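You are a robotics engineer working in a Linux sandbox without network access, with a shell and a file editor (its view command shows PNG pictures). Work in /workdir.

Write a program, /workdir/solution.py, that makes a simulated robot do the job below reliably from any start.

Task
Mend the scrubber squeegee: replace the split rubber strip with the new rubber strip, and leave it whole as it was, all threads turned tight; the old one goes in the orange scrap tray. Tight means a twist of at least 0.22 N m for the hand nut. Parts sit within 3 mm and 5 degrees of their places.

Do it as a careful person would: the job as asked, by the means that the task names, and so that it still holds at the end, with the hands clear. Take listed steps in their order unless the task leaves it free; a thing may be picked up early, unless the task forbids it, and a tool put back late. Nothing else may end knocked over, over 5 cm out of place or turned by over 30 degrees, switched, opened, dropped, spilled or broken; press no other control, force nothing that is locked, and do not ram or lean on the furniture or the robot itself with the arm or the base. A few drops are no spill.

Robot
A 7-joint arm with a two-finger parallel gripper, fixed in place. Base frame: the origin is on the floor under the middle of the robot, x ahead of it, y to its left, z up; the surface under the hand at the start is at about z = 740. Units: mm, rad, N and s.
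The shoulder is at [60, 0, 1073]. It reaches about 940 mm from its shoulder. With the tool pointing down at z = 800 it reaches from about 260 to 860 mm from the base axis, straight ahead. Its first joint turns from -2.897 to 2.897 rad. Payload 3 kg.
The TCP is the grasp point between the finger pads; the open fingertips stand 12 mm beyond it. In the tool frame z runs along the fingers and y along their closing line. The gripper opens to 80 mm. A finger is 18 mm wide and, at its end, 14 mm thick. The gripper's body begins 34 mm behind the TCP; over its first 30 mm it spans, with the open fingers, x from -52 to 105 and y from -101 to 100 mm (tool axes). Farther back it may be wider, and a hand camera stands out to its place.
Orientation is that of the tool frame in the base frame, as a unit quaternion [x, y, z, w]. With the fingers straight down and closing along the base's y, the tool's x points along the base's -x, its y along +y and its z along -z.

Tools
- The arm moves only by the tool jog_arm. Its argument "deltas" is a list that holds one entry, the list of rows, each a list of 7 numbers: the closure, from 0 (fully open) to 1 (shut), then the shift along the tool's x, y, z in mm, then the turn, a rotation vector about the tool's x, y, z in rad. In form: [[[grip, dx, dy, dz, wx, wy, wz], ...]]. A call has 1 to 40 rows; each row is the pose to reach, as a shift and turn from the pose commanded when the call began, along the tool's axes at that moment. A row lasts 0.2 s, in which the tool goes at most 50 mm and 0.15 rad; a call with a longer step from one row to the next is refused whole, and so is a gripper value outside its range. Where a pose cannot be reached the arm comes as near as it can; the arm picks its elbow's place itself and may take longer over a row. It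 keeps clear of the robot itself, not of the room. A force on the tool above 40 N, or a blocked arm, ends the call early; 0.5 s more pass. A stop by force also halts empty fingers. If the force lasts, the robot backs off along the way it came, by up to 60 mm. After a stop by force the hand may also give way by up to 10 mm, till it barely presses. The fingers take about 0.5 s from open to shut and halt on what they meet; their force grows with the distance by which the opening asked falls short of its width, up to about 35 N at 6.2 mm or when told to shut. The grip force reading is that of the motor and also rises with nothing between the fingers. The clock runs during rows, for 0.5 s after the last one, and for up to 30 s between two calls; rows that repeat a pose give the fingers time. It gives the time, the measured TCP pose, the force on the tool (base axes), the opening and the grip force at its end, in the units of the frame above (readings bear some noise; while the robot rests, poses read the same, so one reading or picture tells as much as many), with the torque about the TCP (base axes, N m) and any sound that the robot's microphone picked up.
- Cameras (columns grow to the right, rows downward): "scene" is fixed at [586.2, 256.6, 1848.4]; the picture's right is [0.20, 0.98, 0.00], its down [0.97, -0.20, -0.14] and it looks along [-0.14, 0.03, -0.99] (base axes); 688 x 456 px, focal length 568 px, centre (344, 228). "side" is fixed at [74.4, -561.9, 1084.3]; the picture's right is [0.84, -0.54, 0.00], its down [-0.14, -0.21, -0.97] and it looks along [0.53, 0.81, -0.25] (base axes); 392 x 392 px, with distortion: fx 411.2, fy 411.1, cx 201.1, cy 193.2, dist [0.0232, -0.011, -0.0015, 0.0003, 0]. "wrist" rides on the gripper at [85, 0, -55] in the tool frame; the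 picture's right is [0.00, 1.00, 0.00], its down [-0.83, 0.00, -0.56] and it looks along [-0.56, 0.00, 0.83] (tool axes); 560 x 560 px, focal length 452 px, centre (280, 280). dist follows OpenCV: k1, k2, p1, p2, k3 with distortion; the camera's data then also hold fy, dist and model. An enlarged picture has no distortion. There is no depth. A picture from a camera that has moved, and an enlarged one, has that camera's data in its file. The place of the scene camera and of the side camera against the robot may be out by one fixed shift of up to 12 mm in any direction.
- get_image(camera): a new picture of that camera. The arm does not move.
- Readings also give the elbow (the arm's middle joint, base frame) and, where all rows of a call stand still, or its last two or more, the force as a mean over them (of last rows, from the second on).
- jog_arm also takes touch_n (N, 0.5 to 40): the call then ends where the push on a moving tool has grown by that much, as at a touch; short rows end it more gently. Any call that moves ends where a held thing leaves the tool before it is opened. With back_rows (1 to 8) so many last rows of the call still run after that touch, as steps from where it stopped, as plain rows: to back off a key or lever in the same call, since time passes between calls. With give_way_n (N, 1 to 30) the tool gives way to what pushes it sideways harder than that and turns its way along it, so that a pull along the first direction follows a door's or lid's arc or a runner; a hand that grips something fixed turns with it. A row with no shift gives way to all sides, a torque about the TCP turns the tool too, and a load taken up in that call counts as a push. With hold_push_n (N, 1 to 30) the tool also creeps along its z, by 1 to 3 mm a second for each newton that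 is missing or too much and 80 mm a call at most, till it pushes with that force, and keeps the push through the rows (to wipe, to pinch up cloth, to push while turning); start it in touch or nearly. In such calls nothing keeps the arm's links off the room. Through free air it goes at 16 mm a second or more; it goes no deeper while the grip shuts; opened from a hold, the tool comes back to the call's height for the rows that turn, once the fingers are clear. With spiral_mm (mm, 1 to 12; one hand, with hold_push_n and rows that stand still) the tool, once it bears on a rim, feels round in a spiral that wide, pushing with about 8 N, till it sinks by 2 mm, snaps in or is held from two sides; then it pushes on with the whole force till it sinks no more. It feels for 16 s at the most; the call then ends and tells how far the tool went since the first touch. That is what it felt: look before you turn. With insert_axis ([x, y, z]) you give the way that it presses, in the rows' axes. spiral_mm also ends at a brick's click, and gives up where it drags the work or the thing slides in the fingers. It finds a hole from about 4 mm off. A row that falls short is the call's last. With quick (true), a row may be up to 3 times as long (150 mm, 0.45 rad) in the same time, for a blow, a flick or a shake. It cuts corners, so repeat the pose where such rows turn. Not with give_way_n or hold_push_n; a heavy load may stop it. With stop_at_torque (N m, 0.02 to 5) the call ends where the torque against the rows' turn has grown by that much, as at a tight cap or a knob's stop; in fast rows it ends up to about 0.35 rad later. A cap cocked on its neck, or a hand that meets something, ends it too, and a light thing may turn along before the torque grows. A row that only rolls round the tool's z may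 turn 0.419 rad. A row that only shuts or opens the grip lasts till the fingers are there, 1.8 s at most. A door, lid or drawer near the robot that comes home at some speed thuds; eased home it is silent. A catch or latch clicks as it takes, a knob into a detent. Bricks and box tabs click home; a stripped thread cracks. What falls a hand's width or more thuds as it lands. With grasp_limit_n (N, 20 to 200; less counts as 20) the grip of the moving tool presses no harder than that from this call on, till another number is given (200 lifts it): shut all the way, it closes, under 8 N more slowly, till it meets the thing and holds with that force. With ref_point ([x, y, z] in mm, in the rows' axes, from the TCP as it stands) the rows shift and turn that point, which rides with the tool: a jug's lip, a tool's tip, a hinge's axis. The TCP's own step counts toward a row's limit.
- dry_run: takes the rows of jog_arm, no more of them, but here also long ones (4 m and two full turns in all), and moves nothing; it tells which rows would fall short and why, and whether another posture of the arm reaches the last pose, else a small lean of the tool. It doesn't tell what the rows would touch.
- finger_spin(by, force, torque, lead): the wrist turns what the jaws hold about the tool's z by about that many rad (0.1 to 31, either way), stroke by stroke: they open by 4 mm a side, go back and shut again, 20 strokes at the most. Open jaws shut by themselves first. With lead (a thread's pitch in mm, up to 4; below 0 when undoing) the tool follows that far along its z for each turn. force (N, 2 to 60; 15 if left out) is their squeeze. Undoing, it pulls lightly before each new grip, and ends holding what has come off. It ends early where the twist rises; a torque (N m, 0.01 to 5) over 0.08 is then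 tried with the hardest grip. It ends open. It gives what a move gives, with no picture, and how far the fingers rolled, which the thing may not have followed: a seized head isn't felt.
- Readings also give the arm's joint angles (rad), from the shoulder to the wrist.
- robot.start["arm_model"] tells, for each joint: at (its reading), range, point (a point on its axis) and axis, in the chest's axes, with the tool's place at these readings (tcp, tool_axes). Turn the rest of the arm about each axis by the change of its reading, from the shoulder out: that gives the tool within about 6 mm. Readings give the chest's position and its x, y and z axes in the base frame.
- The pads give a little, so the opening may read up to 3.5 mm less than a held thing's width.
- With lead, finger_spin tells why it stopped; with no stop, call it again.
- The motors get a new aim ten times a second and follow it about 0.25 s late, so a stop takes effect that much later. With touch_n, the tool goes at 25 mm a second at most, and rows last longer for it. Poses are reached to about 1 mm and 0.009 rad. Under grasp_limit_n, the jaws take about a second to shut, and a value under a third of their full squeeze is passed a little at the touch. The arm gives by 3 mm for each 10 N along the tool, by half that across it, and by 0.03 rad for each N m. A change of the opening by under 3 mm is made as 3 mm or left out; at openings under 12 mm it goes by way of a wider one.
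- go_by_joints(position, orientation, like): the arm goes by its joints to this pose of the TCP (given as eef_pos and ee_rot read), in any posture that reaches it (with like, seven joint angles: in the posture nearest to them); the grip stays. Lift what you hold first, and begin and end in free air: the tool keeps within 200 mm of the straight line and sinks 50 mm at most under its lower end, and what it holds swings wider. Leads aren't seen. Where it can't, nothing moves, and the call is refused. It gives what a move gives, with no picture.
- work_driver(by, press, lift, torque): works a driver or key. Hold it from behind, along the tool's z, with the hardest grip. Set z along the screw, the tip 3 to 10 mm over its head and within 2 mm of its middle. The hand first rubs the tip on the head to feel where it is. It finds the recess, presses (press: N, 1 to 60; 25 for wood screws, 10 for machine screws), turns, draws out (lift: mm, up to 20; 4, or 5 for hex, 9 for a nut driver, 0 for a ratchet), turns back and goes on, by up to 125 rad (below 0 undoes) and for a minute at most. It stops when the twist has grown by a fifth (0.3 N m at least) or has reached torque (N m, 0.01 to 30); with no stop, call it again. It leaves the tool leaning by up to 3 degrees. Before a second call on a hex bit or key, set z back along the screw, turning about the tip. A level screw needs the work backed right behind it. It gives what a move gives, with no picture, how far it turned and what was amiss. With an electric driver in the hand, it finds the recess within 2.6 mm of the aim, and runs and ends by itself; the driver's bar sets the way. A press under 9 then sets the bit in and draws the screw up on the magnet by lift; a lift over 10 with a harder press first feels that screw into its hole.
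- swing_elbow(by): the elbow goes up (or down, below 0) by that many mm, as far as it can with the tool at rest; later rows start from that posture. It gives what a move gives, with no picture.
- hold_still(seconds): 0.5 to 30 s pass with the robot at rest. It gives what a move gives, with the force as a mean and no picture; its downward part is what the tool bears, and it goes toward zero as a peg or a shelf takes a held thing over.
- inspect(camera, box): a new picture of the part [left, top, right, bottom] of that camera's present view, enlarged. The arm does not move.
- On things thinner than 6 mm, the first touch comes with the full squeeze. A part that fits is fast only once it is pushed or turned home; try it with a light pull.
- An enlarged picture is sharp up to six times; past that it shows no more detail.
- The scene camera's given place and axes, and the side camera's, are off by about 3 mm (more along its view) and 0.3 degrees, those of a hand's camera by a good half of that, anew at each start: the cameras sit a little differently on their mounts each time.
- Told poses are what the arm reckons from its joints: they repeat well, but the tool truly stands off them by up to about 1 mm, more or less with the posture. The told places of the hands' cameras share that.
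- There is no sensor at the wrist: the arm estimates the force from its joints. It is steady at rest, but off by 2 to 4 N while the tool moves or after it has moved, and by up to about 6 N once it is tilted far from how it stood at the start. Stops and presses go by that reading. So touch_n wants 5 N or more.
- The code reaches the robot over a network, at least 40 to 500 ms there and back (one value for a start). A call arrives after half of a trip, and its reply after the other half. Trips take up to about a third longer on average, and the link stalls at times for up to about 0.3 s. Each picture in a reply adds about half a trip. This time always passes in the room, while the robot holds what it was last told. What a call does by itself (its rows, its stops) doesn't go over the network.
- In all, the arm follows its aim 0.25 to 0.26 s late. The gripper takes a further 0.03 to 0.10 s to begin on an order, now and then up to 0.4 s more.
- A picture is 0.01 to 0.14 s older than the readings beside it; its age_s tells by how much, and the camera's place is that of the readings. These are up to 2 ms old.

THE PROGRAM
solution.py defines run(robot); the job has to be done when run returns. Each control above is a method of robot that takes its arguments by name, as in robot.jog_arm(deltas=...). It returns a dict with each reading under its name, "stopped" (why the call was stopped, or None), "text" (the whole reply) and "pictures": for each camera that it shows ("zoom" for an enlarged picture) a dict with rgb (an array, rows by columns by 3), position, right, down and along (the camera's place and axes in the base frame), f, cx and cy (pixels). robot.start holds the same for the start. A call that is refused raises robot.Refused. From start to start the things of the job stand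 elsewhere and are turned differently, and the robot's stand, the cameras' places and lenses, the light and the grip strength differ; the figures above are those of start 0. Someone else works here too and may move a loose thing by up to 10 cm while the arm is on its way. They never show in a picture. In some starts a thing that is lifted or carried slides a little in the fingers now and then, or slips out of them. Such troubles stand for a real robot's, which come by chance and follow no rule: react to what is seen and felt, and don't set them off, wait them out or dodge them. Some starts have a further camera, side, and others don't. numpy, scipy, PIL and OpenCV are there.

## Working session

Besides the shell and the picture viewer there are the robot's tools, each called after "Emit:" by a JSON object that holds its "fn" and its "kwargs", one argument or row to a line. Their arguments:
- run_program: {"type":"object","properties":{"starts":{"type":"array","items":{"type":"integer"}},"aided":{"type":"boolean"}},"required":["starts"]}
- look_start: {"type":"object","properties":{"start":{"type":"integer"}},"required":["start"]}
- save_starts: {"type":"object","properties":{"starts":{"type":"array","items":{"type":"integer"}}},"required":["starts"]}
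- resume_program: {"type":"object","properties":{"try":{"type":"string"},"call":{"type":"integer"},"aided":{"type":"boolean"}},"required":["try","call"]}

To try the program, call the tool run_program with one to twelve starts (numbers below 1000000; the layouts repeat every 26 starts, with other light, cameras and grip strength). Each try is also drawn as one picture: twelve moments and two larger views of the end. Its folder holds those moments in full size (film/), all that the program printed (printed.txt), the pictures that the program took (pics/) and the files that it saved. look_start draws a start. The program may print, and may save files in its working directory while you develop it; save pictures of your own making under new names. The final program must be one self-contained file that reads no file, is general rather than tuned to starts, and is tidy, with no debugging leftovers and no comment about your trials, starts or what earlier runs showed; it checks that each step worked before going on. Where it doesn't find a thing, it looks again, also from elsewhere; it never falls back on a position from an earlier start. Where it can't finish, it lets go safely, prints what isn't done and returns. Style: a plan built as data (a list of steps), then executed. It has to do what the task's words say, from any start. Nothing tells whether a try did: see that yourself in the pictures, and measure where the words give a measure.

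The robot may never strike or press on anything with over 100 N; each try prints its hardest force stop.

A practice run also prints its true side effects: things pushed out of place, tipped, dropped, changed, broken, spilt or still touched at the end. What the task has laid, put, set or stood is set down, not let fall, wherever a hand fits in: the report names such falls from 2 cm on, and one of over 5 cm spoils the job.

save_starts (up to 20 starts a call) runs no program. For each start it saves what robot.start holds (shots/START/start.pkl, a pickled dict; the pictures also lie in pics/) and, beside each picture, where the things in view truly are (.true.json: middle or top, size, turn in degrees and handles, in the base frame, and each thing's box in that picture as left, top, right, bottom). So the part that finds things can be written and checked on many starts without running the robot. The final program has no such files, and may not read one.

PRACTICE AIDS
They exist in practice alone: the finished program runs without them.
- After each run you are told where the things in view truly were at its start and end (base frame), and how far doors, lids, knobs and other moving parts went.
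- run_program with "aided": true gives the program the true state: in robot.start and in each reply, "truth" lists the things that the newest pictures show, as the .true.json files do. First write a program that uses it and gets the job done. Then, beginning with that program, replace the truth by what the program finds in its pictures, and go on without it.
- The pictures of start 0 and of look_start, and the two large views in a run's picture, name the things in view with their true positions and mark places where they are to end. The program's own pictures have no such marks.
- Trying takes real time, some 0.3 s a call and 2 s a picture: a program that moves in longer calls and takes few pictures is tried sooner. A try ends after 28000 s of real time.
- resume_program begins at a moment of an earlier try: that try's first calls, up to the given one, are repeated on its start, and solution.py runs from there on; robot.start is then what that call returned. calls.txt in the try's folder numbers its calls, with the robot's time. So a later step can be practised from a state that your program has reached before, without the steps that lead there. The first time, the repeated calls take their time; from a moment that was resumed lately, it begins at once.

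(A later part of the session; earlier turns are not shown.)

```bash
cd /workdir; ls; wc -l src/*.py; cat build.sh; cat src/a_head.py src/b_see.py
```

```text
__pycache__
build.sh
dev
pics
runs
shots
solution.py
src
start0
view
   97 src/a_head.py
  128 src/b_see.py
  168 src/c_fit.py
  143 src/d_map.py
  132 src/e_arm.py
  676 src/f_job.py
 1344 total
#!/bin/bash
cd /workdir/src
if [ "$1" = final ]; then cat a_head.py b_see.py c_fit.py d_map.py e_arm.py f_job.py | grep -v '# DEV$' > ../solution.py
else cat a_head.py b_see.py c_fit.py d_map.py e_arm.py f_job.py ../dev/tail.py > ../solution.py; fi
python -m py_compile ../solution.py && wc -l ../solution.py
"""Replace the split rubber strip of a scrubber squeegee with the new one.

Units are mm, rad and N, in the robot's base frame. Each long thing has axes of its own: u along it
(its yaw) and v across it, towards the squeegee's back. Its place is the middle of the line through
its two holes, on its top face.
"""
from collections import namedtuple
from contextlib import suppress
from itertools import product

import cv2
import numpy as np
from scipy.ndimage import gaussian_filter1d
from scipy.optimize import least_squares
from scipy.spatial.transform import Rotation

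Pose = namedtuple("Pose", "at yaw")
Patch = namedtuple("Patch", "colours sign z u0 u1 v0 v1")
Flat = namedtuple("Flat", "name colours front back thick seat worn", defaults=[0.0])
Nut = namedtuple("Nut", "name colours u thick")
Hold = namedtuple("Hold", "thing offset axes")
Step = namedtuple("Step", "name action args")

Z = np.array([0.0, 0.0, 1.0])
FLAT = np.array([1.0, 1.0, 0.0])
SHOULDER = np.array([60.0, 0.0, 1073.0])
TABLE_Z, REST_Z, TRAY_FLOOR_Z, TRAY_RIM_Z, BEAM_Z, STUD_Z = 740.0, 754.0, 744.0, 770.0, 776.0, 802.0
HALF_LENGTH, STUD_U, HOLE_RADIUS = 160.0, 100.0, 3.9
NUT_SEAT_Z, NUT_FREE_Z, THREAD_PITCH = 808.0, 814.0, 1.0

GREY, RED, YELLOW, ORANGE, BROWN, DARK = range(6)
CHROMA = np.array([[0.0, 0.0], [1.1, 0.3], [0.23, 1.35], [0.6, 0.75], [0.42, 0.18]], np.float32)

OLD = Flat("split strip", (BROWN,), -30.0, 15.0, 5.0, BEAM_Z, worn=4.9)
NEW = Flat("new strip", (RED,), -30.0, 15.0, 5.0, BEAM_Z)
BAR = Flat("clamp bar", (DARK,), -12.0, 12.0, 10.0, BEAM_Z + 5.0)
NUTS = (Nut("first hand nut", (YELLOW,), STUD_U, 17.0), Nut("second hand nut", (YELLOW,), -STUD_U, 17.0))
TRAY = Flat("scrap tray", (ORANGE, YELLOW), -55.0, 55.0, 30.0, TABLE_Z)


class Trouble(Exception):
    """A step did not go as it should."""


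class Unseen(Trouble):
    """A picture does not show what it should."""


# ---------------------------------------------------------------- geometry

def wrap(angle):
    return (angle + np.pi) % (2 * np.pi) - np.pi


def axes(yaw):
    c, s = np.cos(yaw), np.sin(yaw)
    return np.stack([c, s, 0 * c], -1), np.stack([-s, c, 0 * c], -1)


def bearing(vector):
    return np.arctan2(vector[..., 1], vector[..., 0])


def level(point, z):
    return point * FLAT + z * Z


def gap(a, b):
    return np.linalg.norm((a - b) * FLAT, axis=-1)


def spot(pose, along, across=0.0, z=None):
    u, v = axes(pose.yaw)
    point = pose.at + along * u + across * v
    return point if z is None else level(point, z)


def frame(yaw, pitch=0.0):
    return Rotation.from_euler("ZY", [yaw, pitch]).as_matrix()


def middle(flat):
    return (flat.front + flat.back) / 2


def extent(thing):
    """Half the length of a thing, and its front and back across it."""
    if thing in NUTS:
        return 15.0, -15.0, 15.0
    return 180.0 if thing is TRAY else HALF_LENGTH, thing.front, thing.back


def corners(pose, box, margin=0.0):
    u, front, back = np.add(box, [margin, -margin, margin])
    return np.array([spot(pose, *corner) for corner in ((-u, front), (u, front), (u, back), (-u, back))])



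# ---------------------------------------------------------------- pictures

CAMERA_AT = np.array([85.0, 0.0, -55.0])
CAMERA_AXES = np.array([[0.0, -125.0, -85.0], [1.0, 0.0, 0.0], [0.0, -85.0, 125.0]]) / [1, *[np.hypot(85, 125)] * 2]
FINGER_ROW = 0.72


class View:
    """A picture and its camera, corrected by a shift and a turn in the camera's own axes."""

    def __init__(self, picture, correction=np.zeros(6), on_hand=False):
        told = Rotation.from_matrix(np.column_stack([picture[k] for k in ("right", "down", "along")])).as_matrix()
        self.picture, self.on_hand = picture, on_hand
        self.rgb = picture["rgb"].astype(np.float32)
        self.at = np.array(picture["position"]) + told @ correction[:3]
        self.axes = told @ Rotation.from_rotvec(correction[3:]).as_matrix()
        self.f, self.centre = picture["f"], np.array([picture["cx"], picture["cy"]]) - 0.5
        self.tool_axes = told @ CAMERA_AXES.T
        self.tool_at = np.array(picture["position"]) - self.tool_axes @ CAMERA_AT

    def project(self, points):
        q = (points - self.at) @ self.axes
        return self.centre + self.f * q[..., :2] / q[..., 2:]

    def rays(self, pixels):
        return np.insert((pixels - self.centre) / self.f, 2, 1.0, axis=-1) @ self.axes.T

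    def on_plane(self, pixels, z):
        rays = self.rays(pixels)
        return self.at + rays * (z - self.at[2]) / rays[..., 2:]

    def from_above(self, layer, pose, half, cell):
        """A layer of the picture laid on the level plane through a pose; columns run along u, rows along v."""
        u, v = axes(pose.yaw)
        basis = np.column_stack([cell * u, cell * v, pose.at - half * cell * (u + v) - self.at])
        lens = np.array([[self.f, 0, self.centre[0]], [0, self.f, self.centre[1]], [0, 0, 1]])
        return cv2.warpPerspective(layer, lens @ self.axes.T @ basis, (2 * half + 1,) * 2,
                                   flags=cv2.INTER_LINEAR | cv2.WARP_INVERSE_MAP)

    def colours(self):
        """The colour class of each pixel, judged against the grey of the table."""
        r, g, b = np.moveaxis(np.log(cv2.GaussianBlur(self.rgb, (0, 0), 0.8) + 4), -1, 0)
        chroma, light = np.stack([r - g, g - b], -1), (r + g + b) / 3
        grey = (chroma[..., 0] < 0.22) & (chroma[..., 1] < 0.3)
        chroma -= np.median(chroma[grey], axis=0)
        classes = np.linalg.norm(chroma[..., None, :] - CHROMA, axis=-1).argmin(-1)
        classes[(classes == GREY) & (light < np.percentile(light[grey], 70) - 0.65)] = DARK
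        return classes

    def open_pixels(self):
        """1 where the fingers cannot be in the way."""
        mask = np.ones(self.rgb.shape[:2], np.float32)
        if self.on_hand:
            mask[int(FINGER_ROW * len(mask)):] = 0
        return mask

    def shadow(self, outlines):
        """1 where the picture shows what lies inside any of these outlines."""
        mask = np.zeros(self.rgb.shape[:2], np.float32)
        for points in outlines:
            ahead = points + np.maximum(5 - (points - self.at) @ self.axes[:, 2:], 0) * self.axes[:, 2]
            cv2.fillConvexPoly(mask, cv2.convexHull(np.rint(self.project(ahead)).astype(np.int32)), 1)
        return mask


def outline(colours, z, u, v0, v1, rim=10.0, blur=0.0):
    """Patches for a rectangle of some colours with other colours all round it, beyond a blur along its sides."""
    return [Patch(colours, 1, z, -u, u, v0, v1),
            Patch(colours, -1, z, -u, u, v0 - blur - rim, v0 - blur), Patch(colours, -1, z, -u, u, v1 + blur, v1 + blur + rim),
            Patch(colours, -1, z, -u - 2 * rim, -u, v0, v1), Patch(colours, -1, z, u, u + 2 * rim, v0, v1)]


def model_of(thing, top):
    """A loose thing with its top at some height. The bar's flanks and shadow are as dark as its top."""
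    u, front, back = extent(thing)
    return outline(thing.colours, top - 6 if thing in NUTS else top, u, front, back, min((back - front) / 2, 20), 5.0 * (thing is BAR))


def squeegee_model(layers):
    """The squeegee with these flat parts on its studs, from the bottom up."""
    hose = [Patch((DARK,), 1, 758, -12, 12, 22, 56)]
    if not layers:
        lip, before, _, *ends = outline((DARK,), 748, 158, -32, -18)
        return hose + [lip, before, *ends, Patch((DARK,), -1, BEAM_Z, -155, 155, -12, 2)]
    strip, top = layers[0], layers[0].seat + layers[0].thick
    if len(layers) == 1:
        return hose + model_of(strip, top)
    return (hose + outline(strip.colours, top, HALF_LENGTH, strip.front, BAR.front)
            + [Patch((DARK, YELLOW), 1, top + BAR.thick, -HALF_LENGTH, HALF_LENGTH, BAR.front, BAR.back)])


def locate(view, model, near, reach, swing, hidden=None, avoid=()):
    """Where a model of coloured patches fits a view best, and how well (1 at best).

    The search goes up to reach from the place of near and up to swing from its yaw.
    """
    classes, seen = view.colours(), view.open_pixels() * (1 if hidden is None else 1 - hidden)
    votes = {p.colours: np.where(np.isin(classes, p.colours), seen, -seen) for p in model}
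    size = max(max(np.abs(p[3:])) for p in model)

    def sums(layers, pose, n, cell):
        pad = int(size / cell) + 2
        tables = {key: cv2.integral(view.from_above(layers[key[0]], Pose(level(pose.at, key[1]), pose.yaw), n + pad, cell))
                  for key in {(p.colours, p.z) for p in model}}
        for p in model:
            u0, u1, v0, v1 = (slice(k, k + 2 * n + 1) for k in np.floor(np.array(p[3:]) / cell + pad + 1).astype(int))
            table = tables[p.colours, p.z]
            yield p.sign, cell ** 2 * (table[v1, u1] - table[v0, u1] - table[v1, u0] + table[v0, u0])

    def search(near, reach, swing, cell, step):
        n, turns, found = int(reach / cell), int(swing / step), []
        grid = cell * np.arange(-n, n + 1)
        for yaw in near.yaw + step * np.arange(-turns, turns + 1):
            score = sum(sign * total for sign, total in sums(votes, Pose(near.at, yaw), n, cell))
            u, v = axes(yaw)
            for point in avoid:
                score[np.hypot(grid - (point - near.at) @ u, grid[:, None] - (point - near.at) @ v) < 25] = -np.inf
            row, column = np.unravel_index(score.argmax(), score.shape)
            found.append((score.max(), Pose(near.at + grid[column] * u + grid[row] * v, yaw)))
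        return max(found, key=lambda entry: entry[0])

    _, pose = search(near, reach, swing, 4.0, 0.05)
    score, pose = search(pose, 10, min(swing, 0.05), 1.0, 0.006)
    visible = sum(total.item() for _, total in sums(dict.fromkeys(votes, seen), pose, 0, 1.0))
    area = sum((p.u1 - p.u0) * (p.v1 - p.v0) for p in model)
    return pose, score / max(visible, min(0.9 * area, 5000 if view.on_hand else np.inf))
```

```bash
cd /workdir; cat src/c_fit.py src/d_map.py
```

```text
# ---------------------------------------------------------------- close measurements

def sample(image, pixels):
    grid = pixels.reshape(-1, pixels.shape[-2], 2).astype(np.float32)
    values = cv2.remap(image, grid[..., 0], grid[..., 1], cv2.INTER_LINEAR)
    return values.reshape(pixels.shape[:-1] + image.shape[2:])


def arc(centre, radius, count=40, towards=0.0, span=2 * np.pi):
    """Points and tangents of a level arc."""
    outward, tangents = axes(towards + span * ((np.arange(count) + 0.5) / count - 0.5))
    return centre + radius * outward, tangents


def match(view, curves, reach, ways=np.eye(3)[:2], calm=None):
    """The shift, along two ways, that lays curves on the edges of a view and calm points off them; None if none does."""
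    points, tangents = (np.vstack(part) for part in zip(*curves))
    along = view.project(points + 0.01 * tangents) - view.project(points)
    along /= np.linalg.norm(along, axis=1, keepdims=True)
    scale = view.f / np.linalg.norm(points.mean(0) - view.at)

    def search(start, step, n, calm=None):
        soft = cv2.GaussianBlur(np.sqrt(view.rgb), (0, 0), max(0.8, 0.7 * step * scale))
        slopes = [cv2.Scharr(soft, -1, *order, scale=1 / 32) for order in ((1, 0), (0, 1))]
        shifts = start + step * np.mgrid[-n:n + 1, -n:n + 1].reshape(2, -1).T @ ways
        gx, gy = (sample(slope, view.project(points + shifts[:, None])) for slope in slopes)
        across = np.linalg.norm(gx * along[:, 1:] - gy * along[:, :1], axis=-1)
        lengthwise = np.linalg.norm(gx * along[:, :1] + gy * along[:, 1:], axis=-1)
        edges, unrest = np.sqrt(np.maximum(across - lengthwise, 0)).mean(1), 0.0
        if calm is not None:
            unrest = sample(np.linalg.norm(np.dstack(slopes), axis=-1) ** 0.5, view.project(calm + shifts[:, None])).mean(1)
        best = np.argmax(edges - 1.2 * unrest)
        return shifts[best], edges[best], np.median(edges)

    shift, strength, usual = search(np.zeros(3), 0.3, int(reach / 0.3), calm)
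    match.last = (strength, strength / max(usual, 1e-6))  # DEV
    return search(shift, 0.04, 10)[0] if strength > max(0.3, usual * (3.5 if calm is None else 2.0)) else None


def see_nut(view, guess, reach=6.0, ways=np.eye(3)[:2]):
    """The middle of a nut's top, from the rings of its insert."""
    shift = match(view, [arc(guess, 4.75), arc(guess, 3.3)], reach, ways)
    if shift is None:
        raise Unseen("the nut is not where it should be")
    return guess + shift


def blob_near(view, mask, near, reach, least, most):
    """Hull and place of the blob of a mask that is nearest to a point, among those of some area in square mm."""
    contours, _ = cv2.findContours(cv2.morphologyEx(mask.astype(np.uint8), cv2.MORPH_OPEN, disc(7)), cv2.RETR_EXTERNAL, cv2.CHAIN_APPROX_SIMPLE)
    cell, best = (np.linalg.norm(near - view.at) / view.f) ** 2, (None, None)
    for contour in contours:
        if least < cv2.contourArea(contour) * cell < most:
            hull = cv2.fillConvexPoly(np.zeros(mask.shape, np.uint8), cv2.convexHull(contour), 1)
            place = view.on_plane(np.argwhere(hull).mean(0)[::-1], near[2])
            if gap(place, near) < reach:
                reach, best = gap(place, near), (hull, place)
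    return best


def see_knob(view, near):
    """Points on the rays to the middle of a nut that may lie anyhow, and to the mouth of its hole."""
    knob, centre = blob_near(view, np.isin(view.colours(), (YELLOW, ORANGE)) * view.open_pixels(), near, 70, 400, 3500)
    if knob is None:
        raise Unseen("the nut is not where it fell")
    red = view.rgb[..., 0]
    hole, mouth = blob_near(view, knob & (red < 0.6 * np.median(red[knob > 0])), centre, 12, 8, 90)
    return centre, centre if hole is None else mouth


def see_stud(view, guess, foot_z, reach=12.0):
    """The middle of a stud's top, from its outline between its tip and its foot, which has no edges just outside."""
    away, length = bearing(guess - view.at), guess[2] - foot_z
    depths = np.arange(1.5, length, 0.8)[:, None]

    def contour(radius, face):
        flanks = [(guess + side * axes(away)[1] - depths * Z, np.tile(Z, (len(depths), 1))) for side in (-radius, radius)]
        return flanks + [face, arc(guess - Z, radius, 30, away, np.pi), arc(guess - length * Z, radius, 20, away + np.pi, np.pi)]

    calm = np.vstack([points for points, _ in contour(4.1, arc(guess, 1.0, 30))])
    shift = match(view, contour(3.0, arc(guess, 2.0, 20)), reach, calm=calm)
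    if shift is None:
        raise Unseen("the stud is not where it should be")
    return guess + shift


def cross_rays(sightings):
    """The point nearest to the rays of some (view, point) pairs."""
    rays = [(view.at, (point - view.at) / np.linalg.norm(point - view.at)) for view, point in sightings]
    normals = [np.eye(3) - np.outer(ray, ray) for _, ray in rays]
    return np.linalg.solve(sum(normals), sum(n @ start for n, (start, _) in zip(normals, rays)))


def long_edges(view, flat, origin, turn, slack):
    """Side and pixel of the first clear edge on each way outward from a flat part's middle line."""
    stations = np.arange(-150.0, 151.0, 2.0)
    stations = stations[np.abs(np.abs(stations) - STUD_U) > 8, None, None, None] + np.linspace(-1, 1, 9)[:, None, None]
    soft, free = cv2.GaussianBlur(np.sqrt(view.rgb), (0, 0), 0.8), view.open_pixels()

    def profiles(across):
        pixels = view.project(origin + stations * turn[:, 0] + np.outer(across, turn[:, 1]))
        pixels = pixels[(sample(free, pixels) > 0.99).all((1, 2))]
        if not len(pixels):
            raise Unseen(f"the {flat.name} is out of sight")
        return pixels.mean(1), np.linalg.norm(gaussian_filter1d(sample(soft, pixels).mean(1), 1.5, axis=1, order=1), axis=-1)

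    found, grain = [], np.median(profiles(np.arange(-4.0, 4.0, 0.1))[1])
    for side, edge in ((-1, flat.front + flat.worn), (1, flat.back)):
        for line, slope in zip(*profiles(edge + side * np.arange(-slack, slack, 0.1))):
            inner, least = slope[1:-1], max(0.01, 4 * grain, 0.35 * slope.max())
            peaks = np.flatnonzero((inner >= slope[:-2]) & (inner > slope[2:]) & (inner > least))
            if len(peaks):
                found.append((side, *line[peaks[0] + 1]))
    return np.array(found).reshape(-1, 3)


def see_edges(view, flat, origin, turn, slack=5.0):
    """Place and axes of a flat part from its two long edges, which leave open where it is lengthwise."""
    yaw, pitch = bearing(turn[:, 0]), -np.arcsin(turn[2, 0])
    for room in (slack, 3.0, 2.0):
        edges = long_edges(view, flat, origin, frame(yaw, pitch), room)
        sides, rays = edges[:, 0], view.rays(edges[:, 1:])
        wanted = np.where(sides < 0, flat.front + flat.worn, flat.back)

        def moved(x):
            return origin + x[0] * axes(yaw)[1] + x[1] * Z, yaw + x[2] / 100, pitch + x[3] / 100

        def misfit(x):
            at, *angles = moved(x)
            eye, sight = (view.at - at) @ frame(*angles), rays @ frame(*angles)
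            depth = np.where((eye[1] - wanted) * sides > 0, -flat.thick, 0)
            return np.r_[eye[1] + sight[:, 1] * (depth - eye[2]) / sight[:, 2] - wanted, 0.01 * x]

        x = least_squares(misfit, np.zeros(4), loss="soft_l1", f_scale=0.2).x
        x = least_squares(misfit, x, loss="cauchy", f_scale=0.1).x
        close = np.abs(misfit(x)[:-4]) < 0.35
        origin, yaw, pitch = moved(x)
    see_edges.last = [(close[sides == side].sum(), (sides == side).sum()) for side in (-1, 1)]  # DEV
    if min(close[sides == side].sum() for side in (-1, 1)) < 10:
        raise Unseen(f"the edges of the {flat.name} are not where they should be")
    return origin, frame(yaw, pitch)


def see_hole(view, flat, origin, turn):
    """The place of a flat part, set right lengthwise by the hole at its leading end."""
    hole = origin + STUD_U * turn[:, 0]
    lower_rim = arc(hole - flat.thick * Z, HOLE_RADIUS, 12, bearing(hole - view.at), 2.0)
    shift = match(view, [arc(hole, HOLE_RADIUS), lower_rim], 12.0, turn.T[:2])
    if shift is None or abs(shift @ turn[:, 1]) > 1.2:
        raise Unseen(f"the hole of the {flat.name} is not where it should be")
    return origin + (shift @ turn[:, 0]) * turn[:, 0]


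def fit_mount(sightings, nuts):
    """The hand camera's correction and the nuts' places, from (picture, pixel, nut) sightings."""
    units = np.array([2.0, 2.0, 2.0, 0.003, 0.003, 0.003])

    def misfit(x):
        tops = x[6:].reshape(-1, 3)
        misses = [(View(picture, x[:6] * units).on_plane(pixel, tops[k, 2]) - tops[k])[:2] for picture, pixel, k in sightings]
        return np.r_[np.ravel(misses) / 0.15, x[:6], tops[:, 2] - NUT_SEAT_Z]

    fit = least_squares(misfit, np.r_[np.zeros(6), np.ravel(nuts)])
    if np.abs(fit.fun[:2 * len(sightings)]).max() * 0.15 > 0.7:
        raise Unseen("the looks at the nuts do not agree")
    return fit.x[:6] * units, fit.x[6:].reshape(-1, 3)


# ---------------------------------------------------------------- room on the table

WRIST_REACH, ROLL_MIDDLE = 708.0, 1.25 * np.pi
SQUEEGEE_BOX = (HALF_LENGTH, -30.0, 58.0)
SQUEEGEE_PARTS = ((HALF_LENGTH, -30.0, 15.0), (78.0, 15.0, 58.0))
HAND = np.array([[0, -60, 52], [0, -30, 52], [0, 0, 52], [0, 30, 52], [0, 60, 52], [40, 0, 45], [70, 0, 42]], float)


def disc(size):
    return cv2.getStructuringElement(cv2.MORPH_ELLIPSE, (size, size))


def discs_at(discs, at, yaw):
    """Middles of discs given as (u, v, radius), for many places and yaws at once."""
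    u, v = axes(yaw)
    return at[..., None, :] + discs[:, :1] * u[..., None, :] + discs[:, 1:2] * v[..., None, :]


def load_discs(thing, lead):
    """Discs that cover a thing, gripped this far ahead of its middle, and the fingers beside it."""
    u, front, back = extent(thing)
    half = (back - front) / 2
    body = [[0, 0, 20]] if thing in NUTS else [[along - lead, 0, half + 3] for along in np.linspace(10 - u, u - 10, 13)]
    return np.array(body + [[0, side * (half + 17), 13] for side in (-1, 1)], float)


def wrist_distance(at, pointing=-Z):
    """How far the wrist is from the shoulder with the tool at a place and pointing some way."""
    flange = at - 207 * pointing - SHOULDER
    along = (flange * pointing).sum(-1)
    return np.hypot(along, np.sqrt((flange ** 2).sum(-1) - along ** 2) - 88)


def within_reach(at):
    while wrist_distance(at) > WRIST_REACH:
        at = at - 5 * axes(bearing(at - SHOULDER))[0]
    return at


def roll_middle(at):
    """The tool's heading at which its last joint is in the middle of its range."""
    return bearing(at - SHOULDER) + ROLL_MIDDLE


def unwrap(heading, at):
    return roll_middle(at) + wrap(heading - roll_middle(at))


def shortfall(have, want):
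    return np.maximum(want - have, 0) ** 2


class Table:
    """Clear top, tall things and edges of the table, from a scene view with the arm out of the way."""
    CELL, HALF = 4.0, 220

    def __init__(self, view, squeegee, low_things):
        self.pose = Pose(level(squeegee.at, TABLE_Z), squeegee.yaw)
        logs = np.log(cv2.GaussianBlur(view.rgb, (0, 0), 1.3) + 4)
        slope = np.hypot(*(cv2.Scharr(logs, -1, *order, scale=1 / 32) for order in ((1, 0), (0, 1)))).max(-1)
        plain = view.from_above((slope < 0.026).astype(np.float32), self.pose, self.HALF, self.CELL) > 0.9
        chroma = cv2.blur(np.diff(view.from_above(logs, self.pose, self.HALF, self.CELL)), (3, 3))
        beside = self.cover([(squeegee, SQUEEGEE_BOX)], 45) & plain
        plain &= np.linalg.norm(chroma - np.median(chroma[beside], axis=0), axis=-1) < 0.08
        _, regions = cv2.connectedComponents(cv2.morphologyEx(plain.astype(np.uint8), cv2.MORPH_OPEN, disc(7)), connectivity=4)
        clear = np.isin(regions, np.flatnonzero(np.bincount(regions[beside])[1:] > 20) + 1)
        low = self.cover([(squeegee, SQUEEGEE_BOX), *low_things], 35)
        top = np.zeros(clear.shape, np.uint8)
        cv2.fillConvexPoly(top, cv2.convexHull(cv2.findNonZero((clear | self.cover(low_things, 0)).astype(np.uint8))), 1)
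        tall = cv2.morphologyEx((~clear & ~low).astype(np.uint8), cv2.MORPH_OPEN, disc(9))
        tall[:self.HALF] = 0
        self.clear, self.top, self.headroom = (self.distances(mask) for mask in (clear, top, tall == 0))

    def cells(self, points):
        local = np.stack([(points - self.pose.at) @ axis for axis in axes(self.pose.yaw)], -1)
        return np.clip(np.rint(local / self.CELL) + self.HALF, 0, 2 * self.HALF).astype(np.int32)

    def cover(self, boxes, margin):
        mask = np.zeros((2 * self.HALF + 1,) * 2, np.uint8)
        for pose, box in boxes:
            cv2.fillConvexPoly(mask, self.cells(corners(pose, box, margin)), 1)
        return mask > 0

    def distances(self, mask):
        """The distance to a mask's border: above 0 inside it, below 0 outside."""
        inside, outside = (cv2.distanceTransform(m.astype(np.uint8), cv2.DIST_L2, 5) for m in (mask > 0, mask == 0))
        return self.CELL * (inside - outside)

    def finger_room(self, boxes, tray):
        """Distances from some things and from the walls of the tray."""
        walls = self.cover([(tray, extent(TRAY))], -2) & ~self.cover([(tray, extent(TRAY))], -7)
        return self.distances(~self.cover(boxes, -2) & ~walls)

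    def room(self, field, discs, at, yaw):
        cells = self.cells(discs_at(discs, at, yaw))
        return (field[cells[..., 1], cells[..., 0]] - discs[:, 2]).min(-1)

    def hand_cost(self, at, yaw, posts=()):
        """Grows where the hand, pointing down, nears tall things, posts or the ends of the arm's reach."""
        cost = shortfall(self.room(self.headroom, HAND, at, yaw), 15)
        middles = discs_at(HAND, at, yaw)
        for post in posts:
            cost = cost + 3 * shortfall((gap(middles, post) - HAND[:, 2]).min(-1), 28)
        cost = cost + 3 * shortfall(WRIST_REACH - wrist_distance(at), 5) + shortfall(gap(at, SHOULDER), 300)
        return cost + 3000 * shortfall(np.pi - np.abs(wrap(yaw - roll_middle(at))), 0.7)

    def free_spot(self, discs, source, posts, taken=()):
        """The best place and heading for the hand to set down what these discs cover."""
        grid = 12.0 * np.mgrid[-45:46, -30:26].reshape(2, -1).T
        places = level(self.pose.at + grid @ np.array(axes(self.pose.yaw)), TABLE_Z + 15)
        places = places[self.room(self.clear, np.zeros((1, 3)), places, np.zeros(len(places))) > 20]
        best = (np.inf, None)
        for turn in np.radians(np.arange(-180, 180, 10)):
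            yaws = np.full(len(places), source.yaw + turn)
            room = self.room(self.clear, discs, places, yaws)
            for point in taken:
                room = np.minimum(room, (gap(discs_at(discs, places, yaws), point) - discs[:, 2] - 25).min(-1))
            cost = (4 * shortfall(room, 12) + 0.2 * shortfall(self.room(self.top, discs, places, yaws), 50)
                    + self.hand_cost(places, yaws, posts) + 0.5 * shortfall(WRIST_REACH - wrist_distance(places), 45)
                    + gap(places, source.at) + 60 * abs(turn))
            cost[room < 0] = np.inf
            if len(cost) and cost.min() < best[0]:
                best = (cost.min(), Pose(places[cost.argmin()], source.yaw + turn))
        Table.last = best[0]  # DEV
        if best[0] > 2500:
            raise Trouble("there is no free spot on the table")
        return best[1]

    def half_way(self, discs, start, end):
        """A pose between two of the hand that keeps a carried thing over the table and off tall things."""
        first, last = unwrap(start.yaw, start.at), unwrap(end.yaw, end.at)
        grid = np.mgrid[-6:7, -6:7, 0:5].reshape(3, -1).T
        vias = (start.at + end.at) / 2 + 25.0 * grid * FLAT
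        yaws = first + (last - first) * grid[:, 2] / 4
        cost = gap(vias, start.at) + gap(vias, end.at) + 0.1 * gap(vias, (start.at + end.at) / 2) + 10 * np.abs(grid[:, 2] - 2)
        for at, yaw in ((start.at, first), (end.at, last)):
            for share in np.linspace(0.125, 1, 8):
                places, headings = at + share * (vias - at), yaw + share * (yaws - yaw)
                cost += 0.1 * (self.hand_cost(places, headings) + shortfall(self.room(self.headroom, discs, places, headings), 35))
                cost += 0.01 * shortfall(self.room(self.top, discs, places, headings), 10)
        return Pose(vias[cost.argmin()], yaws[cost.argmin()])
```

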